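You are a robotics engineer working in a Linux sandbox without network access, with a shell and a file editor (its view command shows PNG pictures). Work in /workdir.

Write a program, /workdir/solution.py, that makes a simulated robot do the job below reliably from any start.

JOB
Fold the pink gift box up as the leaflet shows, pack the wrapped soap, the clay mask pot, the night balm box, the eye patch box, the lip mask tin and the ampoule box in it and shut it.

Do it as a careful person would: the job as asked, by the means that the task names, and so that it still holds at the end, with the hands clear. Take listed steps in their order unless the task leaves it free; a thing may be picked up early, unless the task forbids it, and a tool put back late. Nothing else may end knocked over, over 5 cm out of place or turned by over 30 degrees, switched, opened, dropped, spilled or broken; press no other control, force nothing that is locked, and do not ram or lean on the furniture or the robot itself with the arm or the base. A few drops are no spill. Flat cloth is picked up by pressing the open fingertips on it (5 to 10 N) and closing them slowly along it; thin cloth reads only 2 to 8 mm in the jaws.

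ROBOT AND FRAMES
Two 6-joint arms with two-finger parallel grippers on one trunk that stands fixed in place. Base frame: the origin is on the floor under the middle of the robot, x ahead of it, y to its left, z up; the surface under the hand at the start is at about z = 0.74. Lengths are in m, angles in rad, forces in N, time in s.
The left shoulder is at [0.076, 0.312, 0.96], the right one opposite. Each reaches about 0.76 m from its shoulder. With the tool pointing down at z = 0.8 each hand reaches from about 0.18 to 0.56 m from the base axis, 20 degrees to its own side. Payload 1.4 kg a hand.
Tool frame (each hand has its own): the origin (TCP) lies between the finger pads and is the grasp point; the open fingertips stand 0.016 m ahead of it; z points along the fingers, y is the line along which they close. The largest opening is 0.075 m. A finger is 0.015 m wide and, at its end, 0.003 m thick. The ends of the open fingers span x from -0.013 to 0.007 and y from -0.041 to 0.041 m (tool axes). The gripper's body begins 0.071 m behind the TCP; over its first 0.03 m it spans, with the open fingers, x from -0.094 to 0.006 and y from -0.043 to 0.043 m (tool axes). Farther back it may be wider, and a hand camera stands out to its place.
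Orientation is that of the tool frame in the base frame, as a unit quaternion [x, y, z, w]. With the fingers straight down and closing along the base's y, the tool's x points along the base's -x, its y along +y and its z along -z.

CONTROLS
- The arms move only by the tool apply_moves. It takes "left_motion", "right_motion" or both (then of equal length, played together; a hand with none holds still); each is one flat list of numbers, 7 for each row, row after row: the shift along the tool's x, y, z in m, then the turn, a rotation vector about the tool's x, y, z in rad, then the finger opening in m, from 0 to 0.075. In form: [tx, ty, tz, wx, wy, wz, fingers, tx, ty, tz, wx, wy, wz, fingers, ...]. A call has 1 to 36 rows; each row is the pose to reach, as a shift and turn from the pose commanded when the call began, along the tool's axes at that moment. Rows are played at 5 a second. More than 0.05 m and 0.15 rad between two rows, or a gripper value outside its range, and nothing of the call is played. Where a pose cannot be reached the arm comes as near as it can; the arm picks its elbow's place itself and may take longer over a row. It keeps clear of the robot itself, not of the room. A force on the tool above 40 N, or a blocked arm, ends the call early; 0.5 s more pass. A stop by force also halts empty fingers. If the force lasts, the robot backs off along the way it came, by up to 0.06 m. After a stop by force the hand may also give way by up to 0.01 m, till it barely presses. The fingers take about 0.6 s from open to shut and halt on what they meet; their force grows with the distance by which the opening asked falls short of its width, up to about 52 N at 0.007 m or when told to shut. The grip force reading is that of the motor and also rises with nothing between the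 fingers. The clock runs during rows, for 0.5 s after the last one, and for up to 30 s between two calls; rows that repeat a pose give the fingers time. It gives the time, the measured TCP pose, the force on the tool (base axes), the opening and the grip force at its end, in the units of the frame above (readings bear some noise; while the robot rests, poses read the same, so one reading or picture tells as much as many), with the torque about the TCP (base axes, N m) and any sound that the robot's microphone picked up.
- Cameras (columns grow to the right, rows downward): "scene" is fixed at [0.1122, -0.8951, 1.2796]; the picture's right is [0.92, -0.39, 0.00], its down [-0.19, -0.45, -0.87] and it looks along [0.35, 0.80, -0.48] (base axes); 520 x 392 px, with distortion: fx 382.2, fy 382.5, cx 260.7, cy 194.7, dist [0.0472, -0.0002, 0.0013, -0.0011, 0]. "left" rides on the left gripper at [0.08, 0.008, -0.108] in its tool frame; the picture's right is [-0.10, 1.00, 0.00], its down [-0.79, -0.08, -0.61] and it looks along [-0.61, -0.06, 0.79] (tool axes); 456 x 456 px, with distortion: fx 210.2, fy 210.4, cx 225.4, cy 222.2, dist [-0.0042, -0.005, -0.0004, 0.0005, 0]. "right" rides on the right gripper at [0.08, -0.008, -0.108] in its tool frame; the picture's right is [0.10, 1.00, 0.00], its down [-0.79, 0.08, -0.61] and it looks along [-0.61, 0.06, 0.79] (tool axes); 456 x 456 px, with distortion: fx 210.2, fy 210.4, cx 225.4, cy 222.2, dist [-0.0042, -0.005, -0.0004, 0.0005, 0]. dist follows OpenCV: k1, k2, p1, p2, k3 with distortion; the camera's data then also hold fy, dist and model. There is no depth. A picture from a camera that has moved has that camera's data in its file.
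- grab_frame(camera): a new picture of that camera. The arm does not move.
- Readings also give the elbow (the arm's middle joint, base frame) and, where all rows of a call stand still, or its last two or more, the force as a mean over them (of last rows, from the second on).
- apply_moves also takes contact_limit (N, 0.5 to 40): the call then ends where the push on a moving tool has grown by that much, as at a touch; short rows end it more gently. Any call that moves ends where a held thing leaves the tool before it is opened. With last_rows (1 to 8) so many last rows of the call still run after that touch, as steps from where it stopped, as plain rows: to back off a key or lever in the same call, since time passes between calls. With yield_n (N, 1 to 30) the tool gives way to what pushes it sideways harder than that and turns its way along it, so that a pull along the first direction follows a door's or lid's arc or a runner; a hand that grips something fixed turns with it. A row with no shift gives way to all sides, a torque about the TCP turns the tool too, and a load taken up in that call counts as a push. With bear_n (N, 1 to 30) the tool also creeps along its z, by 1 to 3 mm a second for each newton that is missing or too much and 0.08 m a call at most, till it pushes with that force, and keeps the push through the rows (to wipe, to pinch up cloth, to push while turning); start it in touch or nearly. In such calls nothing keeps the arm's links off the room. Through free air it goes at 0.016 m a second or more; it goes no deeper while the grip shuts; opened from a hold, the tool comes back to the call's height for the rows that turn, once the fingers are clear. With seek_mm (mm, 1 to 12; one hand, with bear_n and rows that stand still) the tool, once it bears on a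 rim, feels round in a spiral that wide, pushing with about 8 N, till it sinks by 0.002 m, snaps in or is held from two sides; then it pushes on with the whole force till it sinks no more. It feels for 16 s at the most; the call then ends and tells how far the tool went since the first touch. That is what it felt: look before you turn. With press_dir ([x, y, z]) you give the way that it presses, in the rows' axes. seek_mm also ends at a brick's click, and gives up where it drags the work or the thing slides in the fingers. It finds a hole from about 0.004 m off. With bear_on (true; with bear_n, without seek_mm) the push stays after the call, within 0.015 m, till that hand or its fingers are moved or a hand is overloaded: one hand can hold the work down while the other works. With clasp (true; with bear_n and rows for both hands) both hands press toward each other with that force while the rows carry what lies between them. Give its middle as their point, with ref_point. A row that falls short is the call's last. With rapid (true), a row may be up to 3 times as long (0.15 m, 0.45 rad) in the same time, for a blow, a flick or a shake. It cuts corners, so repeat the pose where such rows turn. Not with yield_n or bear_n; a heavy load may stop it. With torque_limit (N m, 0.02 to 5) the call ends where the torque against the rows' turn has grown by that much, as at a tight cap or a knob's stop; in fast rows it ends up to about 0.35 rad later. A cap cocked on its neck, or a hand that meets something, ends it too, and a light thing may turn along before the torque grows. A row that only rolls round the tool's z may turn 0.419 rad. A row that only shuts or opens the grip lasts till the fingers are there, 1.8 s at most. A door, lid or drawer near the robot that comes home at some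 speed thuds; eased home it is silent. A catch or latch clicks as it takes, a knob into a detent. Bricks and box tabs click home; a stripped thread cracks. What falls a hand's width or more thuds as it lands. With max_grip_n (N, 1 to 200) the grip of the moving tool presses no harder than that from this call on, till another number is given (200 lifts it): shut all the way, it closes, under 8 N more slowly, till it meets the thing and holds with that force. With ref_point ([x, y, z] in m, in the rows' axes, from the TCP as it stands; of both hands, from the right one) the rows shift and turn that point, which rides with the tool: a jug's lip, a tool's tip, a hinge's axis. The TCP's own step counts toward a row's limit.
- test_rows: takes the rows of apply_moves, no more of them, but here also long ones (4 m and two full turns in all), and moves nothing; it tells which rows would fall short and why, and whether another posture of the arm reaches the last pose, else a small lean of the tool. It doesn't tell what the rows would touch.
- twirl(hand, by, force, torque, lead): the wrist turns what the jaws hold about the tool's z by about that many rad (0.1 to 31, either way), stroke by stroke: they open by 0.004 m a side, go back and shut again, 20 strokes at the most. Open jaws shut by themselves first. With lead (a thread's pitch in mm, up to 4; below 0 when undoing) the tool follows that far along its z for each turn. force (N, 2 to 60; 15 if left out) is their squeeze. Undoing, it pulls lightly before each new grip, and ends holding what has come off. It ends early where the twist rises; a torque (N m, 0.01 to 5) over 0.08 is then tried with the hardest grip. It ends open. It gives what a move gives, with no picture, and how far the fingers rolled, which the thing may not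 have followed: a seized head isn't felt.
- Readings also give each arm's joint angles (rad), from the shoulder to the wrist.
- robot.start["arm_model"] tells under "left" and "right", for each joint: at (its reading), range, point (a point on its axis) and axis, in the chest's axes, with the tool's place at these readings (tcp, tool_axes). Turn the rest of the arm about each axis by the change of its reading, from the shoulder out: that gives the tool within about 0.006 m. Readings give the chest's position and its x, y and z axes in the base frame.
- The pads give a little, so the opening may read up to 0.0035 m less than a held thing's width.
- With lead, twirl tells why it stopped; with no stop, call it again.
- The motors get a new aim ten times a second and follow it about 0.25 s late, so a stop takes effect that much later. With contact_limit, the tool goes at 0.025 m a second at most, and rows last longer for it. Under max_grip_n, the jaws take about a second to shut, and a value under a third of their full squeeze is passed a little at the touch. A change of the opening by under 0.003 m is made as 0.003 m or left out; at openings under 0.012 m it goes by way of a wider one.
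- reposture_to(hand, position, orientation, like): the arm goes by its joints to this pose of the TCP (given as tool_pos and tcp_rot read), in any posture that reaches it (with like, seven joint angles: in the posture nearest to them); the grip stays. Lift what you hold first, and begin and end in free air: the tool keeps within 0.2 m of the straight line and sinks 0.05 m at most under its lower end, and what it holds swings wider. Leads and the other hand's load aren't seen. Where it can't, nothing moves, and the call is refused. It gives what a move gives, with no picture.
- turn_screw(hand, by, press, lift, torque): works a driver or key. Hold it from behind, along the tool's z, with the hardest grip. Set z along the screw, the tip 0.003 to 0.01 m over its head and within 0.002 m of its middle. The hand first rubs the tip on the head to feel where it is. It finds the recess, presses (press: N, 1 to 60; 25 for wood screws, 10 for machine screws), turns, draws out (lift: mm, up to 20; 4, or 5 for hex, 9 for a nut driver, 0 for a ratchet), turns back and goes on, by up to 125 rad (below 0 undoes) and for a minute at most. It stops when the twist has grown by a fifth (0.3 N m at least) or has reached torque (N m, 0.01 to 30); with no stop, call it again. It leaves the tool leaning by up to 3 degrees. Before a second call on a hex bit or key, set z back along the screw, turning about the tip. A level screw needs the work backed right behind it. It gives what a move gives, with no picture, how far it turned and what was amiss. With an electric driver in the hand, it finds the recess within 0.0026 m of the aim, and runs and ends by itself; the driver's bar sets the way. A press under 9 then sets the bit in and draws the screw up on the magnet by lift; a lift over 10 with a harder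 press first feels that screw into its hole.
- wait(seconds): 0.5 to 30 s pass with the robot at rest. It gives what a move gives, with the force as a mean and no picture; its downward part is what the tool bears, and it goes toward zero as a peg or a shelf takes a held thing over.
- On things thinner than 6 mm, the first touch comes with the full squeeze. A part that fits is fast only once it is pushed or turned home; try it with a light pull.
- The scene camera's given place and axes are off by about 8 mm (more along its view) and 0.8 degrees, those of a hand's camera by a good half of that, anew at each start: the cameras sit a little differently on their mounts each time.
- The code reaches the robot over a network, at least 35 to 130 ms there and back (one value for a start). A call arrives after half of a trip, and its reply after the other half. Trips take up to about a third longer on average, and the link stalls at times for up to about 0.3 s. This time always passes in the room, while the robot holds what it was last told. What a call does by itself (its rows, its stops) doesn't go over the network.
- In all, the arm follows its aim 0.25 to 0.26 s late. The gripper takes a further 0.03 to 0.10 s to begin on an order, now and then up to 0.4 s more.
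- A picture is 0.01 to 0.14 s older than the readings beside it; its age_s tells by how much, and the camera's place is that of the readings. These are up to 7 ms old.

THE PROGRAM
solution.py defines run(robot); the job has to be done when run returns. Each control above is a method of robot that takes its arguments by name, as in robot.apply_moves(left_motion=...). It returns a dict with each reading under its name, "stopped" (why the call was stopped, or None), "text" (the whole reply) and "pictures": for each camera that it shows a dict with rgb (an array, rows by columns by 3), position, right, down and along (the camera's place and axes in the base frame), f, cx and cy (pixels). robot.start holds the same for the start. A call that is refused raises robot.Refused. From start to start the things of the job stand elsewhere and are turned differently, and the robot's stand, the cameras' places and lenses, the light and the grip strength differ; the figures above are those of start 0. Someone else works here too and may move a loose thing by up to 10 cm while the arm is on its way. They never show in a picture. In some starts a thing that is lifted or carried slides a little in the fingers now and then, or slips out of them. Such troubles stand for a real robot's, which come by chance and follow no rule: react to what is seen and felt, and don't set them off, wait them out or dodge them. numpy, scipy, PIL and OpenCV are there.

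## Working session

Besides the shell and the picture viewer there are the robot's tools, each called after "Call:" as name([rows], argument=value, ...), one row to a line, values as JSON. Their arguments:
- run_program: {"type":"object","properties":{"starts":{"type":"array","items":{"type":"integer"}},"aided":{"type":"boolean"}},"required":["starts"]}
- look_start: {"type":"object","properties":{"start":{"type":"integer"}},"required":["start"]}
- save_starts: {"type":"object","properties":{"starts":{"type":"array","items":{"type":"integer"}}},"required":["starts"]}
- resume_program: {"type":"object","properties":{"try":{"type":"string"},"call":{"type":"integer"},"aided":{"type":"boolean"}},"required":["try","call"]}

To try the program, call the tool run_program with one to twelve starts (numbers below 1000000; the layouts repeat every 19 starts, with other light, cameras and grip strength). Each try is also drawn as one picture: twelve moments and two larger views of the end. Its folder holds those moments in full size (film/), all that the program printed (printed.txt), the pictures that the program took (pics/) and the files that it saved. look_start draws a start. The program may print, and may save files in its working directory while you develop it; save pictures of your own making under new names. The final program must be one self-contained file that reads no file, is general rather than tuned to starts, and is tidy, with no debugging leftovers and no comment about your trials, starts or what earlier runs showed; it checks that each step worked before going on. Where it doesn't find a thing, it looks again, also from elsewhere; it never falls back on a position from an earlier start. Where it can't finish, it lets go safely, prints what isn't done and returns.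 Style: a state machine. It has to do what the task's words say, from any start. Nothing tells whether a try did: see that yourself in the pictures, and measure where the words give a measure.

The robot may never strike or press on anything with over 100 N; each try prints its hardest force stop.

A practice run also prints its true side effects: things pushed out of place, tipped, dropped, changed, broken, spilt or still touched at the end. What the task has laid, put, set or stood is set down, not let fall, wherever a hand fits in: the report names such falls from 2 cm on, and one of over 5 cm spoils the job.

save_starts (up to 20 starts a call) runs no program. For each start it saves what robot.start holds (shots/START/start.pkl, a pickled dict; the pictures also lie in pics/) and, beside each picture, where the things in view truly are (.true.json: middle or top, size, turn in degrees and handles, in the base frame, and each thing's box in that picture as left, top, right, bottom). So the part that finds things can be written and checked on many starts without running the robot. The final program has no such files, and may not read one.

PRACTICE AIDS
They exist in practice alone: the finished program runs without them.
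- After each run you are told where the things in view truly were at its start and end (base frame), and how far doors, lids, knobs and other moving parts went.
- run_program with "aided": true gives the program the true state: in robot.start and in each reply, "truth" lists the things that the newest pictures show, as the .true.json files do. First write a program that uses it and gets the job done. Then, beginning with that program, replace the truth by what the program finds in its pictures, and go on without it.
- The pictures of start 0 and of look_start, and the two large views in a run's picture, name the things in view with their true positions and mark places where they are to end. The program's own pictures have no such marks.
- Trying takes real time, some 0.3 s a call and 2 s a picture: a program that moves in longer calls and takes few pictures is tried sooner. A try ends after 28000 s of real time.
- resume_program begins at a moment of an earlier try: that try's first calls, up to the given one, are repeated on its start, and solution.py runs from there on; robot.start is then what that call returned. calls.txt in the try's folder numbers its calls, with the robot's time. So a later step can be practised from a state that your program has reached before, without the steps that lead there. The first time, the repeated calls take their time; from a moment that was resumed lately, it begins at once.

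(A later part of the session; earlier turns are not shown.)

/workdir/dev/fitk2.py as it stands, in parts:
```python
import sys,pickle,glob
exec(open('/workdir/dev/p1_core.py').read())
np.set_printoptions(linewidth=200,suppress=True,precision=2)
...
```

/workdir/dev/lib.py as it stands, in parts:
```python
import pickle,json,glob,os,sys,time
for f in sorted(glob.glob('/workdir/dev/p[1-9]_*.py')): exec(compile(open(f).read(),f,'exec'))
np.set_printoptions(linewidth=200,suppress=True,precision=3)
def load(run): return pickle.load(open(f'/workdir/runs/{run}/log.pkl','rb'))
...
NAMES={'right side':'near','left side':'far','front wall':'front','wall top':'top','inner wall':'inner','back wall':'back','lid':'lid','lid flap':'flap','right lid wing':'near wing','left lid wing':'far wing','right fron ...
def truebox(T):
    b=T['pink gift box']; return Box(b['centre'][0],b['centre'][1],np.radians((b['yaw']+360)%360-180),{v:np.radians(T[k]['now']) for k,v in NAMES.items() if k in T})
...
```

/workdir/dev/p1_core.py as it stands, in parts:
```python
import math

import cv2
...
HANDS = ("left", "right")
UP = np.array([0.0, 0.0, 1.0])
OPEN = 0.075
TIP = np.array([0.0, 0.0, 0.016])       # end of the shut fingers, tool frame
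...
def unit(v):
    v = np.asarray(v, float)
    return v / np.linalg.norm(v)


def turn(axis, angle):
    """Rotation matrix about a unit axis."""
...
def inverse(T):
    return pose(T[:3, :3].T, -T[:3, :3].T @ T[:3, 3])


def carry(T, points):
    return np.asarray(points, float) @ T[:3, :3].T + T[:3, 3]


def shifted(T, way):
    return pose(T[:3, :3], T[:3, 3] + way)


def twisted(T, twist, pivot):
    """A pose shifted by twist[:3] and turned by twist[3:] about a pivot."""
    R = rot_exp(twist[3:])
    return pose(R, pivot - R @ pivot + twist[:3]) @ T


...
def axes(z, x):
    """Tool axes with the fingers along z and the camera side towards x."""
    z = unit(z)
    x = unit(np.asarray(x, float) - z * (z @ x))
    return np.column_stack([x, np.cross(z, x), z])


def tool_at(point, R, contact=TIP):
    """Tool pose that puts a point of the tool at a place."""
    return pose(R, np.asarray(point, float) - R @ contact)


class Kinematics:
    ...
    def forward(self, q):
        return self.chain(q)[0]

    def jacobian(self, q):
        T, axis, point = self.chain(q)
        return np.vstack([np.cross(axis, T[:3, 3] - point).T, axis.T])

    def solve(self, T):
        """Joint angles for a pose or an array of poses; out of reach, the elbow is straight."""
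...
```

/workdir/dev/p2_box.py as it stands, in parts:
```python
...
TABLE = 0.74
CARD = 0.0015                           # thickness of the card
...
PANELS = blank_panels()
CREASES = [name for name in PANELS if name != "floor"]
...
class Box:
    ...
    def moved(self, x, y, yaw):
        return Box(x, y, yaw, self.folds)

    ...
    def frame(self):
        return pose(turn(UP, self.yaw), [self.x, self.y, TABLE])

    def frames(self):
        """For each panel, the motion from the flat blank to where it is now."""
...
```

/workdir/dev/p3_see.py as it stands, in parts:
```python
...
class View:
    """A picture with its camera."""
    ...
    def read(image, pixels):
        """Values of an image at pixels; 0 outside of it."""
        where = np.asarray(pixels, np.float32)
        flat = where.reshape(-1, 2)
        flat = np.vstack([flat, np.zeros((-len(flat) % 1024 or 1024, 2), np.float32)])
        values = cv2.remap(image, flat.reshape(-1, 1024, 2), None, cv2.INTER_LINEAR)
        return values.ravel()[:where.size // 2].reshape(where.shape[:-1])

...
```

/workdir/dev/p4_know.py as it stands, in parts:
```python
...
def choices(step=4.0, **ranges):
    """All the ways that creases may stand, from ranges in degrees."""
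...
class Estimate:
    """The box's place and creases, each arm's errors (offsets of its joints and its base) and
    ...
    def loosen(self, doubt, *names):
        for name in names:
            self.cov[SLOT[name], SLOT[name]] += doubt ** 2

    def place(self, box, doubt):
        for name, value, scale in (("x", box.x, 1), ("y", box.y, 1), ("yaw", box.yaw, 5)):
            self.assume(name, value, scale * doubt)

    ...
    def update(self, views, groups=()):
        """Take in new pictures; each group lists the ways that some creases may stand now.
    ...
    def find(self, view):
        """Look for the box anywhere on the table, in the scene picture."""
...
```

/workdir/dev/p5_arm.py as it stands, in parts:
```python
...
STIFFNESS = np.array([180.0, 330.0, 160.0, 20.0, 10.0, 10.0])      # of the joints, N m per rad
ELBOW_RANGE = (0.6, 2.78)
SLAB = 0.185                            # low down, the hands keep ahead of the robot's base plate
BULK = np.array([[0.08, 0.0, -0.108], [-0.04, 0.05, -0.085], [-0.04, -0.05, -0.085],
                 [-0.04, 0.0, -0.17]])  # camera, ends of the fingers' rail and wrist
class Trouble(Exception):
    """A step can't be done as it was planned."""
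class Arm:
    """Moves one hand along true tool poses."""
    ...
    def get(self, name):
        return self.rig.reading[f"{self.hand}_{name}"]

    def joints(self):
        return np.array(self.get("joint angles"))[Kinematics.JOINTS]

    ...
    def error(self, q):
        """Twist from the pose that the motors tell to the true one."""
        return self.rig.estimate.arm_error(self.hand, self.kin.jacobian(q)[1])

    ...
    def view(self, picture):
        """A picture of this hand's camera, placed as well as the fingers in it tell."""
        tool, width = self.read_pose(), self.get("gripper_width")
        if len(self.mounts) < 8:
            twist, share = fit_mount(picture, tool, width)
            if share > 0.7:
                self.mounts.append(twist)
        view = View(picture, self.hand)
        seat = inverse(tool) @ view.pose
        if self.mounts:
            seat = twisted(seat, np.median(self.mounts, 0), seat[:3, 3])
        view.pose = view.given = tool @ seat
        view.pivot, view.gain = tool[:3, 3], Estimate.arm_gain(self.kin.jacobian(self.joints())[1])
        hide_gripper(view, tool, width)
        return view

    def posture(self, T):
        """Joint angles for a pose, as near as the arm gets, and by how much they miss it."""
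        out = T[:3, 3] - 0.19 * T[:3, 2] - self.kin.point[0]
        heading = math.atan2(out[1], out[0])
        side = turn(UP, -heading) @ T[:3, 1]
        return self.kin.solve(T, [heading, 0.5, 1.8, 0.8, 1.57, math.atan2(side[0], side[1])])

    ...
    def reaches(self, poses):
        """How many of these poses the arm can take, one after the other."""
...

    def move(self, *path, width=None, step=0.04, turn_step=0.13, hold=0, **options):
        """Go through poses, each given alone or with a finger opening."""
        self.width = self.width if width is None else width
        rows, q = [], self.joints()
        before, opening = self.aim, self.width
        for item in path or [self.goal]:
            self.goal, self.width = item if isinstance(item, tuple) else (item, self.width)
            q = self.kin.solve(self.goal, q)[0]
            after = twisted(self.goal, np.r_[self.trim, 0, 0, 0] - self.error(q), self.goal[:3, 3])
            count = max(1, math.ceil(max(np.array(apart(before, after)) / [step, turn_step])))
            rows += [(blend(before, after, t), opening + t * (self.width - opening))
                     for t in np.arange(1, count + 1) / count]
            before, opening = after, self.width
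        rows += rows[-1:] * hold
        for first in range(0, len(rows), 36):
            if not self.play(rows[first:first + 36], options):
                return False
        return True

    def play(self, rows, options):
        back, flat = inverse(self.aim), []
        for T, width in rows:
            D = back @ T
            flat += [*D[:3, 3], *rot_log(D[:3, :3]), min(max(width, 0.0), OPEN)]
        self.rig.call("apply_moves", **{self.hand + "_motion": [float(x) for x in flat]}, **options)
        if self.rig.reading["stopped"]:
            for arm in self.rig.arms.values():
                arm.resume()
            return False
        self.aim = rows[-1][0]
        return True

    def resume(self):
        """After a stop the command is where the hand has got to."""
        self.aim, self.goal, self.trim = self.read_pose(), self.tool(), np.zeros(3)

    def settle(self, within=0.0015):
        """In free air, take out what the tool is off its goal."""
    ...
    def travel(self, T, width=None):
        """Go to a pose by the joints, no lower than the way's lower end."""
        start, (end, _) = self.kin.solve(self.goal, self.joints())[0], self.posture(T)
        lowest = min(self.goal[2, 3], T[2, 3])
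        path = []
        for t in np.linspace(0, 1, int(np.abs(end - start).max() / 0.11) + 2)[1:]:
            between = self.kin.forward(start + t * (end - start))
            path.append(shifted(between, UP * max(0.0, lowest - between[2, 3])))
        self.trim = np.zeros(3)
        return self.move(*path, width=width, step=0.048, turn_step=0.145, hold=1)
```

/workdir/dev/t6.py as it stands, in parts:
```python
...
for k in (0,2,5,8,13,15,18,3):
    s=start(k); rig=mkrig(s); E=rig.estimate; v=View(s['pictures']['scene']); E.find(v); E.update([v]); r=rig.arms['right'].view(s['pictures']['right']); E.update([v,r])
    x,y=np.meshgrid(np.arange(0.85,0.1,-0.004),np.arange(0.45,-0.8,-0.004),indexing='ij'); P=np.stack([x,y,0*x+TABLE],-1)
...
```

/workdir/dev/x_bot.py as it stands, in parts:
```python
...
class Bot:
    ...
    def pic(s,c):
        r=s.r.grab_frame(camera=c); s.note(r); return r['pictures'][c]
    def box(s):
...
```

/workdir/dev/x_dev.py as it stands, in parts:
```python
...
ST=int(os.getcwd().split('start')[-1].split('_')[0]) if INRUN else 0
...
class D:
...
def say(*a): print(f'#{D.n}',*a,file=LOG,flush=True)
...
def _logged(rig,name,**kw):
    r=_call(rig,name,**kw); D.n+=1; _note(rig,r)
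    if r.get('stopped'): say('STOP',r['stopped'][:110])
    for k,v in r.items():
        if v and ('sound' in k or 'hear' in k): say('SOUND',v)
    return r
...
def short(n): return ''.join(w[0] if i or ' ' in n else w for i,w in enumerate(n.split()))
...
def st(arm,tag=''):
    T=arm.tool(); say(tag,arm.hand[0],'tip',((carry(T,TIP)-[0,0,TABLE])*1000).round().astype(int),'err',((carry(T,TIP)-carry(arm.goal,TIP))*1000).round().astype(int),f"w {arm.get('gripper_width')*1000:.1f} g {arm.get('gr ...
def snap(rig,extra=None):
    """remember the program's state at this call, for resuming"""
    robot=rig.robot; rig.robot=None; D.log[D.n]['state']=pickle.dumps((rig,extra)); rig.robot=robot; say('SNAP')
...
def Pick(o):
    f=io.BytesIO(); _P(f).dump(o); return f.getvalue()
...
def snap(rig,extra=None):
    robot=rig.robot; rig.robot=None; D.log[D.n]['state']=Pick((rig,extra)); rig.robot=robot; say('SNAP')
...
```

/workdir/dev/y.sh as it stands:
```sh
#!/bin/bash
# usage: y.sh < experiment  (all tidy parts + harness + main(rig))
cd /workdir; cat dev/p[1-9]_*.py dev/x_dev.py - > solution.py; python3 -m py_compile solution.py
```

```bash
cd /workdir; python3 - <<'EOF'
s=open('dev/p5_arm.py').read()
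a=s.index('    def posture(self, T):'); b=s.index('    def move(self')
s=s[:a]+'''    def reaches(self, poses, spare=0.0):
        """Whether the arm can take a pose, or each of an array of them, with room to spare."""
        poses = np.asarray(poses)
        q, (low, high) = self.kin.solve(poses), self.kin.range.T
        bulk = poses[..., :3, :3] @ BULK.T + poses[..., :3, 3:]
        clear = (bulk[..., 0, :] > SLAB + spare) | (bulk[..., 2, :] > TABLE + 0.16)
        return ((np.minimum(q - low, high - q).min(-1) > 0.08 + 5 * spare) & clear.all(-1)
                & (q[..., 2] > ELBOW_RANGE[0] + 16 * spare) & (q[..., 2] < ELBOW_RANGE[1] - 6 * spare)
                & (bulk[..., 2, :].min(-1) > TABLE + 0.035))

    def effort(self, poses):
        """How far the joints have to go to each pose."""
        return np.abs((self.kin.solve(poses) - self.joints()) * [2, 2, 2, 1, 1, 0.5]).sum(-1)

    def pressing(self, T, point, force):
        """The pose to ask for so that the tool stands at T while a force acts on it at a point."""
        q = self.kin.solve(T)
        give = self.kin.jacobian(q).T @ np.r_[force, np.cross(point - T[:3, 3], force)] / STIFFNESS
        return self.kin.forward(q - give) @ inverse(self.kin.forward(q)) @ T

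    def bear(self, T, point, force):
        """Come down to a pose in which the fingers touch, and press with that force."""
        self.move(shifted(T, 0.012 * UP), hold=1)
        self.settle()
        self.move(T, self.pressing(T, point, force * UP), step=0.005, hold=1)
        softness = (self.kin.jacobian(self.joints())[2] ** 2 / STIFFNESS).sum() + FLEX
        for _ in range(3):
            missing = force - self.get("force")[2]
            if abs(missing) < 3:
                break
            self.trim = self.trim - UP * min(0.8 * missing * softness, 0.005)
            self.move(hold=1)

'''+s[b:]
s=s.replace("self.kin.jacobian(q)[1]","self.kin.jacobian(q)").replace("self.kin.jacobian(self.joints())[1]","self.kin.jacobian(self.joints())")
s=s.replace("ELBOW_RANGE = ","FLEX = 0.00012                          # m per N that the links give, unseen by the motors\nELBOW_RANGE = ")
s=s.replace('''        rows, q = [], self.joints()
''','''        rows = []
''').replace('''            q = self.kin.solve(self.goal, q)[0]
            after = twisted(self.goal, np.r_[self.trim, 0, 0, 0] - self.error(q), self.goal[:3, 3])
''','''            error = self.error(self.kin.solve(self.goal))
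            after = twisted(self.goal, np.r_[self.trim, 0, 0, 0] - error, self.goal[:3, 3])
''').replace('''            if not self.play(rows[first:first + 36], options):
                return False
        return True
''','''            self.play(rows[first:first + 36], options)
''').replace('''        if self.rig.reading["stopped"]:
            for arm in self.rig.arms.values():
                arm.resume()
            return False
        self.aim = rows[-1][0]
        return True
''','''        self.aim = rows[-1][0]
        if self.rig.reading["stopped"]:
            for arm in self.rig.arms.values():
                arm.resume()
            raise Trouble(f"the {self.hand} hand was stopped: {self.rig.reading['stopped']}")
''').replace("start, (end, _) = self.kin.solve(self.goal, self.joints())[0], self.posture(T)","start, end = self.kin.solve([self.goal, T])").replace("        return self.move(*path, width=width, step=0.048","        self.move(*path, width=width, step=0.048")
s+='''
    def rise(self, height, **options):
        """Go straight up, or up and in where the arm is too short, till the tip is that high."""
        way = max(TABLE + height - carry(self.goal, TIP)[2], 0.0) * UP
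        inward = unit((self.kin.base - self.goal[:3, 3]) * [1, 1, 0])
        poses = [shifted(self.goal, way + k * inward) for k in np.arange(0, 0.1, 0.01)]
        if way.any():
            self.move(poses[int(np.argmax(self.reaches(poses)))], **options)
'''
open('dev/p5_arm.py','w').write(s)
EOF
cat > dev/p6_rig.py <<'EOF'


# ---------------------------------------------------------------- looking and making room

GAZE = np.array([0.024, 0.0, 0.156])    # middle of what a hand's camera sees best, tool frame


def heading(degrees):
    return np.array([math.cos(math.radians(degrees)), math.sin(math.radians(degrees)), 0.0])


def upright(degrees, tip_forward=0.0):
    """Fingers down with the camera side towards a heading, or tipped away from the camera."""
    return axes(-UP, heading(degrees)) @ turn([0, 1, 0], -math.radians(tip_forward))


def places(x, y, yaw):
    """Motions on the table, as an array of poses."""
    x, y, yaw = np.broadcast_arrays(x, y, yaw)
    T = np.tile(np.eye(4), x.shape + (1, 1))
    T[..., 0, 0], T[..., 0, 1], T[..., 0, 3] = np.cos(yaw), -np.sin(yaw), x
    T[..., 1, 0], T[..., 1, 1], T[..., 1, 3] = np.sin(yaw), np.cos(yaw), y
    return T


class Rig:
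    """The robot with its newest reading, and what it knows of the box and the table."""

    def __init__(self, robot):
        self.robot, self.reading = robot, dict(robot.start)
        self.estimate, self.room = Estimate(), None
        self.arms = {hand: Arm(self, hand) for hand in HANDS}
        self.left, self.right = self.arms.values()

    def call(self, name, **arguments):
        reply = getattr(self.robot, name)(**arguments)
        self.reading = self.reading | reply
        return reply

    def picture(self, camera):
        return self.call("grab_frame", camera=camera)["pictures"][camera]

    @property
    def box(self):
        return self.estimate.box

    @property
    def place(self):
        """Motion from the box at the origin to where it stands."""
        return places(*self.estimate.mean[:3])

    @property
    def model(self):
        """The box as it is folded now, at the origin."""
        return self.box.moved(0, 0, 0)

    def view(self, camera):
        picture = self.picture(camera)
        return View(picture) if camera == "scene" else self.arms[camera].view(picture)

    def face(self, arm, point, avoid=None):
        """Bring a hand's camera over a point, or as near to that as it gets."""
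        inward = unit((arm.kin.base - point) * [1, 1, 0])
        ways = [(degrees, tip, back) for degrees in range(0, 360, 15) for tip in (0, 15, 30)
                for back in (0, 0.05, 0.1, 0.15, -0.05)]
        poses = np.array([tool_at(point + back * inward, upright(degrees, tip), GAZE)
                          for degrees, tip, back in ways])
        cost = arm.effort(poses) + [0.02 * tip + 20 * abs(back) for _, tip, back in ways]
        if avoid is not None:
            cost += 5 * np.maximum(poses[:, :3, 0] @ avoid[:3, 0], 0)
        arm.travel(poses[np.argmin(cost + 100 * ~arm.reaches(poses))], OPEN)

    def look(self, arm, at=(0.0, 0.0), groups=()):
        """Look at the box from over a point of it, and from elsewhere if that doesn't do."""
        self.estimate.loosen(0.01, *CREASES)
        for attempt in range(3):
            arm.rise(0.12)
            self.face(arm, carry(self.box.frame(), [*at, 0.0]), arm.goal if attempt else None)
            views = [self.view(arm.hand), self.view("scene")]
            if attempt == 2:
                self.estimate.find(views[1])
            if self.estimate.update(views, groups):
                return
            self.estimate.disturb(0.02)
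        raise Trouble("the box isn't seen as expected")

    def station(self, ways, footing=()):
        """See to it that the box stands where one of some ways of doing a step is in reach, and
        give its number. A way lists (arm, poses) for the box at the origin; the points of
        footing have to lie over the table."""
        shifts = np.array(np.meshgrid(np.arange(-0.2, 0.21, 0.01), np.arange(-0.3, 0.31, 0.02),
                                      np.radians(np.arange(-60, 61, 6)))).reshape(3, -1).T
        shifts = shifts[np.argsort(np.linalg.norm(shifts * [1, 1, 0.2], axis=1))]
        for _ in range(5):
            def workable(T, spare):
                return np.array([np.all([arm.reaches(T[:, None] @ np.array(poses), spare).all(1)
                                         for arm, poses in way], 0) for way in ways]
                                ) & self.room.bears(T, footing, spare)
            here = workable(self.place[None], 0.0)[:, 0]
            if here.any():
                return int(np.argmax(here))
            now = self.estimate.mean[:3]
            goals = now + shifts[self.room.passable(self.model, now, shifts)]
            for spare in (0.015, 0.008, 0.003):
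                good = workable(places(*goals.T), spare).any(0)
                if good.any():
                    self.slide(goals[np.argmax(good)])
                    break
            else:
                break
        raise Trouble("there is no room to bring the box within reach")

    def slide(self, goal):
        """Move the box with two fingertips pressed on its floor."""
        now = self.estimate.mean[:3]
        count = int(np.linalg.norm((goal - now) * [1, 1, 0.2]) / 0.012) + 2
        path = places(*np.linspace(now, goal, count).T)
        options = []
        for u, degrees, tip in itertools.product((0, -0.04, 0.04), range(0, 360, 15), (0, 15, 25)):
            point = np.array([u, 0.0, TABLE + CARD])
            T = tool_at(point, upright(degrees, tip))
            options += [(arm.effort(path[0] @ T) + 30 * abs(u) + 0.1 * tip + 3 * (arm is self.left),
                         arm, point, T) for arm in self.arms.values() if arm.reaches(path @ T).all()]
        if not options:
            raise Trouble("the box's floor is out of reach")
        _, arm, point, T = min(options, key=lambda option: option[0])
        arm.rise(0.09)
        arm.travel(shifted(path[0] @ T, 0.075 * UP), OPEN)
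        arm.bear(path[0] @ T, carry(path[0], point), 11)
        arm.move(*[arm.pressing(P @ T, carry(P, point), 11 * UP) for P in path], hold=1)
        arm.move(shifted(path[-1] @ T, 0.012 * UP), step=0.008)
        self.estimate.mean[:3] = goal
        self.estimate.disturb(0.01)
        self.look(arm)
EOF
cat > dev/p7_fold.py <<'EOF'


# ---------------------------------------------------------------- folding

PAD = 0.003                             # thickness of a fingertip


class Crease:
    """A crease of a box: a point of it, and the directions round it."""

    def __init__(self, box, name, along=0.0):
        panel = PANELS[name]
        T = box.frames()[panel.parent]
        self.point, self.length = carry(T, panel.hinge + along * panel.axis), panel.length
        self.out, self.up, self.axis = T[:3, :3] @ panel.out, T[:3, 2], T[:3, :3] @ panel.axis

    def way(self, degrees):
        """Direction of the panel when it is folded that far."""
        return self.out * math.cos(math.radians(degrees)) + self.up * math.sin(math.radians(degrees))

    def at(self, radius, degrees):
        return self.point + radius * self.way(degrees)

    def grip(self, degrees, side):
        """Tool axes for taking the panel by its faces, over its edge."""
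        return axes(-self.way(degrees), side * self.axis)


class Claw:
    """The hand as a claw: one fingertip stands on the card inside a crease, and the other takes
    the panel's edge and brings it up as the hand rolls."""

    def __init__(self, crease, side, inset):
        self.crease, self.side, self.inset = crease, side, inset
        self.foot = crease.point - (inset + PAD) * crease.out + 0.5 * CARD * UP

    def pose(self, roll, width):
        inner = [0.0015, self.side * (width / 2 + PAD), 0.016]
        return tool_at(self.foot, self.crease.grip(90 + roll, self.side), inner)

    def loaded(self, arm, roll, width, force):
        point = self.foot + self.crease.out * 0.037 * np.clip((1 - roll) / 3, 0, 1)
        return arm.pressing(self.pose(roll, width), point, force * UP)

    def width_for(self, roll, degrees):
        """The opening at which the outer fingertip holds the panel at an angle."""
        angle, roll = math.radians(degrees), math.radians(roll)
        return (self.inset + PAD) * math.sin(angle) / math.sin(angle - roll) - PAD + 0.001


def over_fold(rest):
    """How far a crease has to be folded to stay at an angle when let go."""
    return rest / 0.68 + 20


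def claw_stroke(rig, name, goal, along=0.0):
    """Raise a panel that lies on the table by one stroke, towards a goal angle."""
    arm, angle, length = rig.right, rig.estimate.angle(name), PANELS[name].length
    reach = length * math.cos(math.radians(angle))
    inset = min(OPEN - 0.008 - reach, 0.78 * length)
    target = over_fold(goal)
    most = min(target - 90 - math.degrees(math.asin(0.9 * inset / length)) + 4, 50)
    most = 32 if angle < 5 else max(most, 25)
    crease = Crease(rig.model, name, along)
    claws = [Claw(crease, side, inset) for side in (1, -1)]
    ways = [[(arm, [claw.pose(0, OPEN), shifted(claw.pose(0, OPEN), 0.07 * UP),
                    claw.pose(min(most, 32), 0.06), claw.pose(min(most, 32), 0.02)])]
            for claw in claws]
    side = (1, -1)[rig.station(ways, [crease.at(reach + 0.012, 0), crease.at(-0.04, 0)])]
    claw = Claw(Crease(rig.box, name, along), side, inset)
    roll = max(r for r in np.arange(most, 0, -2) if r < 20
               or arm.reaches([claw.pose(r, 0.06), claw.pose(r, 0.02)]).all())
    first = -2 if angle < 9 else 1 if angle < 16 else 4
    force, squeeze = (22, 6) if angle < 5 else (18, 4)
    start = claw.pose(first, OPEN)
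    arm.rise(0.08)
    arm.travel(shifted(start, 0.07 * UP), OPEN)
    arm.bear(start, claw.foot + claw.crease.out * 0.037 * np.clip((1 - first) / 3, 0, 1), force)
    width = OPEN
    if angle < 50:
        arm.move(claw.loaded(arm, first, inset + reach, force), width=0, step=0.002, hold=4,
                 max_grip_n=squeeze)
        width = arm.get("gripper_width")
    arm.move(*[claw.loaded(arm, r, width, force)
               for r in np.linspace(first, roll, int((roll - first) / 8) + 2)[1:]], turn_step=0.149)
    width = arm.get("gripper_width")
    if angle > 22:
        target = min(target, 88 + roll + math.degrees(
            math.asin(inset * math.cos(math.radians(roll)) / length)))
        shut = claw.width_for(roll, target)
        arm.move((claw.loaded(arm, roll, width, force), width), max_grip_n=14)
        arm.move((claw.loaded(arm, roll, shut, force), shut), step=0.002, hold=6)
        width = arm.get("gripper_width")
    arm.move((shifted(claw.pose(roll, width), 0.005 * UP), min(width + 0.003, OPEN)),
             (shifted(claw.pose(0.8 * roll, OPEN), 0.008 * UP), OPEN),
             shifted(claw.pose(0.4 * roll, OPEN), 0.035 * UP),
             shifted(claw.pose(0, OPEN), 0.075 * UP), step=0.012, max_grip_n=200)
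    rig.estimate.disturb(0.01)


def fold_flat(rig, name, goal, along=0.0, at=(0.0, 0.0)):
    """Fold a panel up from the table till it stays at about the goal angle."""
    for _ in range(9):
        angle = rig.estimate.angle(name)
        if angle > goal - 5:
            return
        claw_stroke(rig, name, goal, along)
        rig.look(rig.right, at, [choices(**{name: (max(angle - 10, 0), min(2 * angle + 50, 110))})])
    raise Trouble(f"the {name} panel doesn't stay up")
EOF
python3 - <<'EOF'
s=open('/workdir/dev/p4_know.py').read()
s=s.replace('''    def place(self, box, doubt):''','''    def disturb(self, doubt):
        """The box may have moved by about that much."""
        self.loosen(doubt, "x", "y")
        self.loosen(5 * doubt, "yaw")

    def place(self, box, doubt):''')
open('/workdir/dev/p4_know.py','w').write(s)
s=open('/workdir/dev/p1_core.py').read()
s=s.replace("import math\n","import itertools\nimport math\n",1)
open('/workdir/dev/p1_core.py','w').write(s)
EOF
cat dev/t6.py; cat dev/top.py; cat dev/t5.py
```

```text
exec(open('/workdir/dev/lib.py').read())
class R: pass
def mkrig(s):
    r=R(); r.start=s; return Rig(r)
ims=[]
for k in (0,2,5,8,13,15,18,3):
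    s=start(k); rig=mkrig(s); E=rig.estimate; v=View(s['pictures']['scene']); E.find(v); E.update([v]); r=rig.arms['right'].view(s['pictures']['right']); E.update([v,r])
    x,y=np.meshgrid(np.arange(0.85,0.1,-0.004),np.arange(0.45,-0.8,-0.004),indexing='ij'); P=np.stack([x,y,0*x+TABLE],-1)
    for w in (v,r):
        px=w.project(P); logs=np.log(cv2.GaussianBlur(w.rgb.astype(np.float32),(0,0),1.0)+4)
        a=w.read(logs[...,0]-logs[...,1],px); b=w.read(logs[...,1]-logs[...,2],px); free=w.read(w.free,px)>0.99; pink=a-b
        tab=free&(pink<-0.1); a0,b0=np.median(a[tab]),np.median(b[tab])
        im=np.stack([128+(b-b0)*400,w.read(w.light,px)*80-250,128+(a-a0)*600],-1); im[~free]=0
        ims.append(np.clip(im,0,255).astype(np.uint8)); print(k,a0.round(2),b0.round(2),end=' | ')
sheet(ims,4)
exec(open('/workdir/dev/lib.py').read())
def start(k): return pickle.load(open(f'/workdir/shots/{k}/start.pkl','rb'))
def topview(v,s=330,z=0.74):
    x,y=np.meshgrid(np.arange(0.85,0.0,-1/s),np.arange(0.5,-0.8,-1/s),indexing='ij')
    m=v.project(np.stack([x,y,0*x+z],-1)).astype(np.float32)
    im=cv2.remap((255*(v.rgb[...,::-1]/255.)**0.6).astype(np.uint8),m[...,0],m[...,1],cv2.INTER_LINEAR)
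    for a in np.arange(0.1,0.81,0.1): cv2.line(im,(0,int((0.85-a)*s)),(8,int((0.85-a)*s)),(0,255,255))
    for yy in (0.3,-0.3): 
        for r in (0.004,0.5): cv2.circle(im,(int((0.5-yy)*s),int((0.85-0.06)*s)),int(r*s),(0,255,0))
    return im
if __name__=='__main__':
    ims=[]
    for k in range(19):
        im=topview(View(start(k)['pictures']['scene'])); cv2.putText(im,str(k),(5,20),0,0.7,(0,255,255),2); ims.append(im)
    sheet(ims,4)
exec(open('/workdir/dev/lib.py').read())
class R: pass
def mkrig(s):
    r=R(); r.start=s; return Rig(r)
for k in range(19):
    s=start(k); rig=mkrig(s); E=rig.estimate; t=time.time(); v=View(s['pictures']['scene']); E.find(v); a=E.mean[:3].copy(); t1=time.time()-t
    ok=E.update([v]); b=truebox(truth(k)); f=lambda m: ((m[:3]-[b.x,b.y,b.yaw])*[1000,1000,57.3]).round(1)
    o=f'{k} {f(a)} {t1:.1f}s | {ok} {E.agreement:.2f} {f(E.mean)}'
    ok=E.update([rig.arms['right'].view(s['pictures']['right'])]); print(o,'|',ok,f'{E.agreement:.2f}',f(E.mean),np.degrees(E.mean[ERRORS['right']][:6]).round(1),len(rig.arms['right'].mounts),f'{time.time()-t:.1f}s')
```

```bash
cd /workdir; cat > dev/p5b_room.py <<'EOF'


# ---------------------------------------------------------------- the table

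CELL = 0.005
GRID = np.stack(np.meshgrid(np.arange(0.0, 1.0, CELL), np.arange(-1.0, 0.7, CELL), [TABLE],
                            indexing="ij"), -1)[:, :, 0]


def distances(mask):
    """For each cell of the table's map, how far it is from the nearest cell outside a mask."""
    return cv2.distanceTransform(mask.astype(np.uint8), cv2.DIST_L2, 5) * CELL


class Room:
    """A map of where the table bears the box, and of what is in its way."""

    def __init__(self, table, things):
        self.inside, self.clear = distances(table), distances(~things)

    @staticmethod
    def least(field, T, points):
        """The least value of a map under some points, for each of some motions."""
        where = T[:, :2, :3] @ np.asarray(points).T + T[:, :2, 3:] - GRID[0, 0, :2, None]
        i, j = np.clip((where / CELL).round().astype(int), 0,
                       np.array(field.shape)[:, None] - 1).swapaxes(0, 1)
        return field[i, j].min(1)

    def bears(self, T, points, spare):
        return self.least(self.inside, T, points) > spare if len(points) else True

    def passable(self, model, now, shifts):
        """Which shifts of x, y and yaw keep the box on the table and clear of other things."""
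        corners = model.corners()
        outline = np.vstack([corners, (corners + np.roll(corners, 1, 0)) / 2])
        good = np.ones(len(shifts), bool)
        for field, points, least in ((self.inside, [[0, 0, 0], [0, -0.12, 0]], 0.05),
                                     (self.clear, outline, 0.02)):
            least = min(least, self.least(field, places(*now)[None], points)[0])
            for t in (1.0, 0.66, 0.33):
                good[good] = self.least(field, places(*(now + t * shifts[good]).T), points) >= least
        return good
EOF
sed -i 's/p\[1-9\]_\*/p[1-9]*_*/' dev/y.sh dev/lib.py; ls dev/p[1-9]*_*.py; python3 -c "
import glob; print(sorted(glob.glob('/workdir/dev/p[1-9]*_*.py')))"
python3 - <<'EOF'
s=open('/workdir/dev/x_dev.py').read()
s=s.replace('''    if r.get('stopped'): say(''','''    if name!='grab_frame':
        import inspect
        who=[f.function for f in inspect.stack(0)[1:7] if f.function not in('play','move','call','main','run','<module>')][:2]
        for h in HANDS:
            if h+'_motion' in kw: st(rig.arms[h],'  '+'<'.join(who))
    if r.get('stopped'): say(''')
s=s.replace("((carry(T,TIP)-carry(arm.goal,TIP))*1000).round().astype(int)","((carry(T,TIP)-carry(arm.goal,TIP))*1000).round().astype(int)")
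s+='''
XE=[.235,.28,.25,.2,.238,.229,.198,.226,.34,.24,.308,.244,.247,.25,.238,.34,.244,.247,.177]
XL=[.623,.668,.65,.6,.65,.62,.59,.62,.76,.638,.73,.614,.67,.7,.63,.705,.656,.63,.583]
ITEMS=['wrapped soap','clay mask pot','night balm box','eye patch box','lip mask tin','ampoule box']
def stub_room(rig):
    import json,glob
    T={}
    for f in glob.glob(f'/workdir/shots/{ST%19}/pics/*.true.json'):
        d=json.load(open(f)); d=d if isinstance(d,list) else d.get('things',d)
        for t in d: T[t['name']]=t
    x,y=GRID[...,0],GRID[...,1]; b=rig.box
    table=(x>XE[ST%19])&(y>b.y-0.45); things=(x>XL[ST%19])|(x<0.17)
    for n in ITEMS:
        if n in T: things|=np.hypot(x-T[n]['centre'][0],y-T[n]['centre'][1])<0.065
    rig.room=Room(table,things)
def begin(rig):
    v=View(rig.robot.start['pictures']['scene']); rig.estimate.find(v); rig.estimate.update([v]); stub_room(rig); rig.look(rig.right)
_update=Estimate.update
def _logged_update(E,views,groups=()):
    before=Pick((E,[(v.camera,v.given,v.pivot,v.gain,v.free>0) for v in views],list(groups))); t=time.time()
    ok=_update(E,views,groups); D.log[D.n].setdefault('updates',[]).append(before); o=''
    if 'pink gift box' in D.T:
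        b=truebox(); c=carry(E.box.frame(),[0,0.002,0]); o=f"err {np.array([(c[0]-b.x)*1000,(c[1]-b.y)*1000,np.degrees(E.mean[2]-b.yaw)]).round(1)} "
        o+=' '.join(f"{short(v)} {E.angle(v):.0f}/{D.T[k]['now']:.0f}{'' if k in D.fresh else '?'}" if k in D.T else f"{short(v)} {E.angle(v):.0f}/-" for k,v in NAMES.items() if abs(E.angle(v))>2.5 or abs(D.T.get(k,{}).get('now',0))>2.5)
    say('LOOK',ok,f'{E.agreement:.2f} at {E.mean[0]:.3f} {E.mean[1]:.3f} {np.degrees(E.mean[2]):.0f}',o,f'{time.time()-t:.1f}s')
    return ok
Estimate.update=_logged_update
'''
open('/workdir/dev/x_dev.py','w').write(s)
EOF
mv dev/p5b_room.py dev/p5_room.py
dev/y.sh <<'EOF'
def main(rig):
    begin(rig)
    for n in ('near','far'):
        say('FOLD',n); fold_flat(rig,n,90); snap(rig,n)
EOF
```

```text
dev/p1_core.py
dev/p2_box.py
dev/p3_see.py
dev/p4_know.py
dev/p5_arm.py
dev/p5b_room.py
dev/p6_rig.py
dev/p7_fold.py
['/workdir/dev/p1_core.py', '/workdir/dev/p2_box.py', '/workdir/dev/p3_see.py', '/workdir/dev/p4_know.py', '/workdir/dev/p5_arm.py', '/workdir/dev/p5b_room.py', '/workdir/dev/p6_rig.py', '/workdir/dev/p7_fold.py']
```

Call:
run_program(starts=[0,9,14], aided=true)

```text
start 0: the program ran to its end; ended at 208 s after 138 calls; force stops 0; side effects: none; picture: runs/025_start0/film.png
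truly, at the start (base frame, m): pink gift box middle [0.423, -0.202, 0.741], turned -176.0 degrees; wrapped soap middle [0.517, 0.177, 0.755], turned -103.0 degrees; pink gift box inside top [0.423, -0.203, 0.742], turned -176.0 degrees; clay mask pot middle [0.505, 0.088, 0.755], turned -86.0 degrees; night balm box middle [0.585, 0.077, 0.755], turned -104.0 degrees; eye patch box middle [0.438, 0.188, 0.754], turned -94.0 degrees; lip mask tin middle [0.426, 0.099, 0.753], turned -107.0 degrees; ampoule box middle [0.597, 0.166, 0.753], turned -95.0 degrees; pink gift box right front ear middle [0.294, -0.11, 0.741], turned to -0.0 degrees (shut 90.0, open 0.0); pink gift box inner wall middle [0.411, -0.045, 0.741], turned to -0.0 degrees (shut 90.0, open 0.0); pink gift box wall top middle [0.414, -0.073, 0.741], turned to -0.0 degrees (shut 90.0, open 0.0); pink gift box front wall middle [0.416, -0.101, 0.741], turned to -0.0 degrees (shut 90.0, open 0.0); pink gift box right side middle [0.301, -0.211, 0.741], turned to 0.0 degrees (shut 90.0, open 0.0); pink gift box right back ear middle [0.309, -0.31, 0.741], turned to 0.0 degrees (shut 90.0, open 0.0); pink gift box left front ear middle [0.537, -0.092, 0.741], turned to -0.0 degrees (shut 90.0, open 0.0); pink gift box back wall middle [0.43, -0.302, 0.741], turned to -0.0 degrees (shut 90.0, open 0.0)
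truly, at the end (base frame, m): pink gift box middle [0.51, -0.22, 0.741], turned 178.0 degrees; wrapped soap middle [0.517, 0.177, 0.755], turned -103.0 degrees; pink gift box inside top [0.51, -0.221, 0.742], turned 178.0 degrees; clay mask pot middle [0.505, 0.088, 0.755], turned -86.0 degrees; night balm box middle [0.585, 0.077, 0.755], turned -104.0 degrees; eye patch box middle [0.438, 0.188, 0.754], turned -94.0 degrees; lip mask tin middle [0.426, 0.099, 0.753], turned -107.0 degrees; pink gift box right side middle [0.409, -0.217, 0.767], turned to 78.8 degrees (shut 90.0, open 0.0); pink gift box right back ear middle [0.406, -0.317, 0.766], turned to 0.0 degrees (shut 90.0, open 0.0); pink gift box back wall middle [0.507, -0.321, 0.741], turned to 0.0 degrees (shut 90.0, open 0.0); pink gift box right front ear middle [0.412, -0.115, 0.766], turned to -0.0 degrees (shut 90.0, open 0.0); pink gift box front wall middle [0.513, -0.12, 0.741], turned to 0.0 degrees (shut 90.0, open 0.0); pink gift box wall top middle [0.514, -0.091, 0.741], turned to -0.0 degrees (shut 90.0, open 0.0); pink gift box lid middle [0.503, -0.418, 0.741], turned to -0.0 degrees (shut 90.0, open 0.0); pink gift box right lid wing middle [0.391, -0.418, 0.741], turned to 0.0 degrees (shut 90.0, open 0.0); pink gift box left side middle [0.632, -0.224, 0.741], turned to 0.1 degrees (shut 90.0, open 0.0)
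truly, parts that move: pink gift box right front ear turns from 90 (shut) to 0 (open) degrees: -0 at the start, -0 to -0 on the way, -0 at the end; pink gift box inner wall turns from 90 (shut) to 0 (open) degrees: -0 at the start, -0 to -0 on the way, 0 at the end; pink gift box wall top turns from 90 (shut) to 0 (open) degrees: -0 at the start, -0 to -0 on the way, -0 at the end; pink gift box front wall turns from 90 (shut) to 0 (open) degrees: -0 at the start, -0 to 0.2 on the way, 0 at the end; pink gift box right side turns from 90 (shut) to 0 (open) degrees: 0 at the start, 0 to 136.5 on the way, 78.8 at the end; pink gift box right back ear turns from 90 (shut) to 0 (open) degrees: 0 at the start, 0 to 0 on the way, 0 at the end; pink gift box left front ear turns from 90 (shut) to 0 (open) degrees: -0 at the start, -0 to -0 on the way, -0 at the end; pink gift box back wall turns from 90 (shut) to 0 (open) degrees: -0 at the start, -0 to 0.1 on the way, 0 at the end

start 9: the program ran to its end; ended at 215 s after 147 calls; force stops 0; side effects: none; picture: runs/025_start9/film.png
truly, at the start (base frame, m): pink gift box middle [0.409, -0.27, 0.741], turned 173.0 degrees; wrapped soap middle [0.524, 0.125, 0.755], turned -103.0 degrees; pink gift box inside top [0.409, -0.272, 0.742], turned 173.0 degrees; clay mask pot middle [0.512, 0.036, 0.755], turned -86.0 degrees; night balm box middle [0.591, 0.025, 0.755], turned -104.0 degrees; eye patch box middle [0.445, 0.136, 0.754], turned -94.0 degrees; lip mask tin middle [0.433, 0.047, 0.753], turned -107.0 degrees; ampoule box middle [0.604, 0.114, 0.753], turned -95.0 degrees; pink gift box right front ear middle [0.3, -0.156, 0.741], turned to -0.0 degrees (shut 90.0, open 0.0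); pink gift box right side middle [0.288, -0.256, 0.741], turned to 0.0 degrees (shut 90.0, open 0.0); pink gift box front wall middle [0.421, -0.17, 0.741], turned to -0.0 degrees (shut 90.0, open 0.0); pink gift box wall top middle [0.424, -0.142, 0.741], turned to -0.0 degrees (shut 90.0, open 0.0); pink gift box inner wall middle [0.427, -0.114, 0.741], turned to 0.0 degrees (shut 90.0, open 0.0); goods tray middle [0.518, 0.08, 0.747], turned -98.0 degrees; pink gift box right back ear middle [0.277, -0.356, 0.741], turned to 0.0 degrees (shut 90.0, open 0.0); pink gift box back wall middle [0.398, -0.37, 0.741], turned to -0.0 degrees (shut 90.0, open 0.0)
truly, at the end (base frame, m): pink gift box middle [0.514, -0.308, 0.741], turned 171.0 degrees; wrapped soap middle [0.524, 0.125, 0.755], turned -103.0 degrees; pink gift box inside top [0.514, -0.309, 0.742], turned 171.0 degrees; clay mask pot middle [0.512, 0.036, 0.755], turned -86.0 degrees; night balm box middle [0.591, 0.025, 0.755], turned -104.0 degrees; eye patch box middle [0.445, 0.136, 0.754], turned -94.0 degrees; lip mask tin middle [0.433, 0.047, 0.753], turned -107.0 degrees; ampoule box middle [0.604, 0.114, 0.753], turned -95.0 degrees; pink gift box right side middle [0.412, -0.291, 0.766], turned to 74.3 degrees (shut 90.0, open 0.0); pink gift box right back ear middle [0.396, -0.39, 0.766], turned to 0.0 degrees (shut 90.0, open 0.0); pink gift box back wall middle [0.498, -0.407, 0.741], turned to -0.0 degrees (shut 90.0, open 0.0); pink gift box right front ear middle [0.428, -0.191, 0.766], turned to 0.0 degrees (shut 90.0, open 0.0); pink gift box front wall middle [0.53, -0.208, 0.741], turned to 0.0 degrees (shut 90.0, open 0.0); pink gift box wall top middle [0.534, -0.18, 0.741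], turned to -0.0 degrees (shut 90.0, open 0.0); pink gift box lid middle [0.482, -0.503, 0.741], turned to 0.0 degrees (shut 90.0, open 0.0); pink gift box right lid wing middle [0.37, -0.489, 0.741], turned to 0.1 degrees (shut 90.0, open 0.0)
truly, parts that move: pink gift box right front ear turns from 90 (shut) to 0 (open) degrees: -0 at the start, -0 to -0 on the way, 0 at the end; pink gift box right side turns from 90 (shut) to 0 (open) degrees: 0 at the start, 0 to 132.4 on the way, 74.3 at the end; pink gift box front wall turns from 90 (shut) to 0 (open) degrees: -0 at the start, -0 to 0.1 on the way, 0 at the end; pink gift box wall top turns from 90 (shut) to 0 (open) degrees: -0 at the start, -0 to -0 on the way, -0 at the end; pink gift box inner wall turns from 90 (shut) to 0 (open) degrees: 0 at the start, 0 to 0 on the way, 0 at the end; pink gift box right back ear turns from 90 (shut) to 0 (open) degrees: 0 at the start, 0 to 0 on the way, 0 at the end; pink gift box back wall turns from 90 (shut) to 0 (open) degrees: -0 at the start, -0 to 0.1 on the way, -0 at the end; pink gift box left side turns from 90 (shut) to 0 (open) degrees: 0 at the start, 0 to 0.3 on the way, 0.2 at the end

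start 14: the program ran to its end; ended at 242 s after 163 calls; force stops 0; side effects: none; picture: runs/025_start14/film.png
truly, at the start (base frame, m): pink gift box middle [0.397, -0.091, 0.741], turned -179.0 degrees; wrapped soap middle [0.524, 0.278, 0.755], turned -104.0 degrees; pink gift box inside top [0.397, -0.092, 0.742], turned -179.0 degrees; clay mask pot middle [0.51, 0.189, 0.755], turned -87.0 degrees; night balm box middle [0.589, 0.177, 0.755], turned -105.0 degrees; eye patch box middle [0.445, 0.29, 0.754], turned -95.0 degrees; lip mask tin middle [0.431, 0.201, 0.753], turned -108.0 degrees; ampoule box middle [0.603, 0.266, 0.753], turned -96.0 degrees; pink gift box right front ear middle [0.273, 0.008, 0.741], turned to -0.0 degrees (shut 90.0, open 0.0); pink gift box right side middle [0.275, -0.094, 0.741], turned to 0.0 degrees (shut 90.0, open 0.0); pink gift box front wall middle [0.395, 0.01, 0.741], turned to -0.0 degrees (shut 90.0, open 0.0); pink gift box wall top middle [0.394, 0.038, 0.741], turned to -0.0 degrees (shut 90.0, open 0.0); pink gift box inner wall middle [0.393, 0.066, 0.741], turned to -0.0 degrees (shut 90.0, open 0.0); pink gift box right back ear middle [0.277, -0.193, 0.741], turned to 0.0 degrees (shut 90.0, open 0.0); pink gift box back wall middle [0.399, -0.191, 0.741], turned to -0.0 degrees (shut 90.0, open 0.0); pink gift box left front ear middle [0.516, 0.014, 0.741], turned to -0.0 degrees (shut 90.0, open 0.0)
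truly, at the end (base frame, m): pink gift box middle [0.469, -0.141, 0.741], turned 171.0 degrees; wrapped soap middle [0.524, 0.278, 0.755], turned -104.0 degrees; pink gift box inside top [0.469, -0.142, 0.742], turned 171.0 degrees; clay mask pot middle [0.51, 0.189, 0.755], turned -87.0 degrees; night balm box middle [0.589, 0.177, 0.755], turned -105.0 degrees; eye patch box middle [0.445, 0.29, 0.754], turned -95.0 degrees; lip mask tin middle [0.431, 0.201, 0.753], turned -108.0 degrees; ampoule box middle [0.603, 0.266, 0.753], turned -96.0 degrees; pink gift box right side middle [0.35, -0.123, 0.751], turned to 22.1 degrees (shut 90.0, open 0.0); pink gift box back wall middle [0.454, -0.241, 0.741], turned to 0.0 degrees (shut 90.0, open 0.0); pink gift box right back ear middle [0.335, -0.222, 0.751], turned to -0.0 degrees (shut 90.0, open 0.0); pink gift box front wall middle [0.484, -0.042, 0.741], turned to 0.0 degrees (shut 90.0, open 0.0); pink gift box right front ear middle [0.366, -0.023, 0.751], turned to -0.0 degrees (shut 90.0, open 0.0); pink gift box left side middle [0.59, -0.16, 0.741], turned to 0.2 degrees (shut 90.0, open 0.0); pink gift box wall top middle [0.489, -0.013, 0.741], turned to -0.0 degrees (shut 90.0, open 0.0); pink gift box left back ear middle [0.574, -0.258, 0.741], turned to 0.2 degrees (shut 90.0, open 0.0)
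truly, parts that move: pink gift box right front ear turns from 90 (shut) to 0 (open) degrees: -0 at the start, -0 to -0 on the way, -0 at the end; pink gift box right side turns from 90 (shut) to 0 (open) degrees: 0 at the start, 0 to 52.6 on the way, 22.1 at the end; pink gift box front wall turns from 90 (shut) to 0 (open) degrees: -0 at the start, -0 to 0.3 on the way, 0 at the end; pink gift box wall top turns from 90 (shut) to 0 (open) degrees: -0 at the start, -0 to -0 on the way, -0 at the end; pink gift box inner wall turns from 90 (shut) to 0 (open) degrees: -0 at the start, -0 to -0 on the way, -0 at the end; pink gift box right back ear turns from 90 (shut) to 0 (open) degrees: 0 at the start, 0 to 0 on the way, -0 at the end; pink gift box back wall turns from 90 (shut) to 0 (open) degrees: -0 at the start, -0 to 0.1 on the way, 0 at the end; pink gift box left front ear turns from 90 (shut) to 0 (open) degrees: -0 at the start, -0 to 0.1 on the way, 0.1 at the end
```

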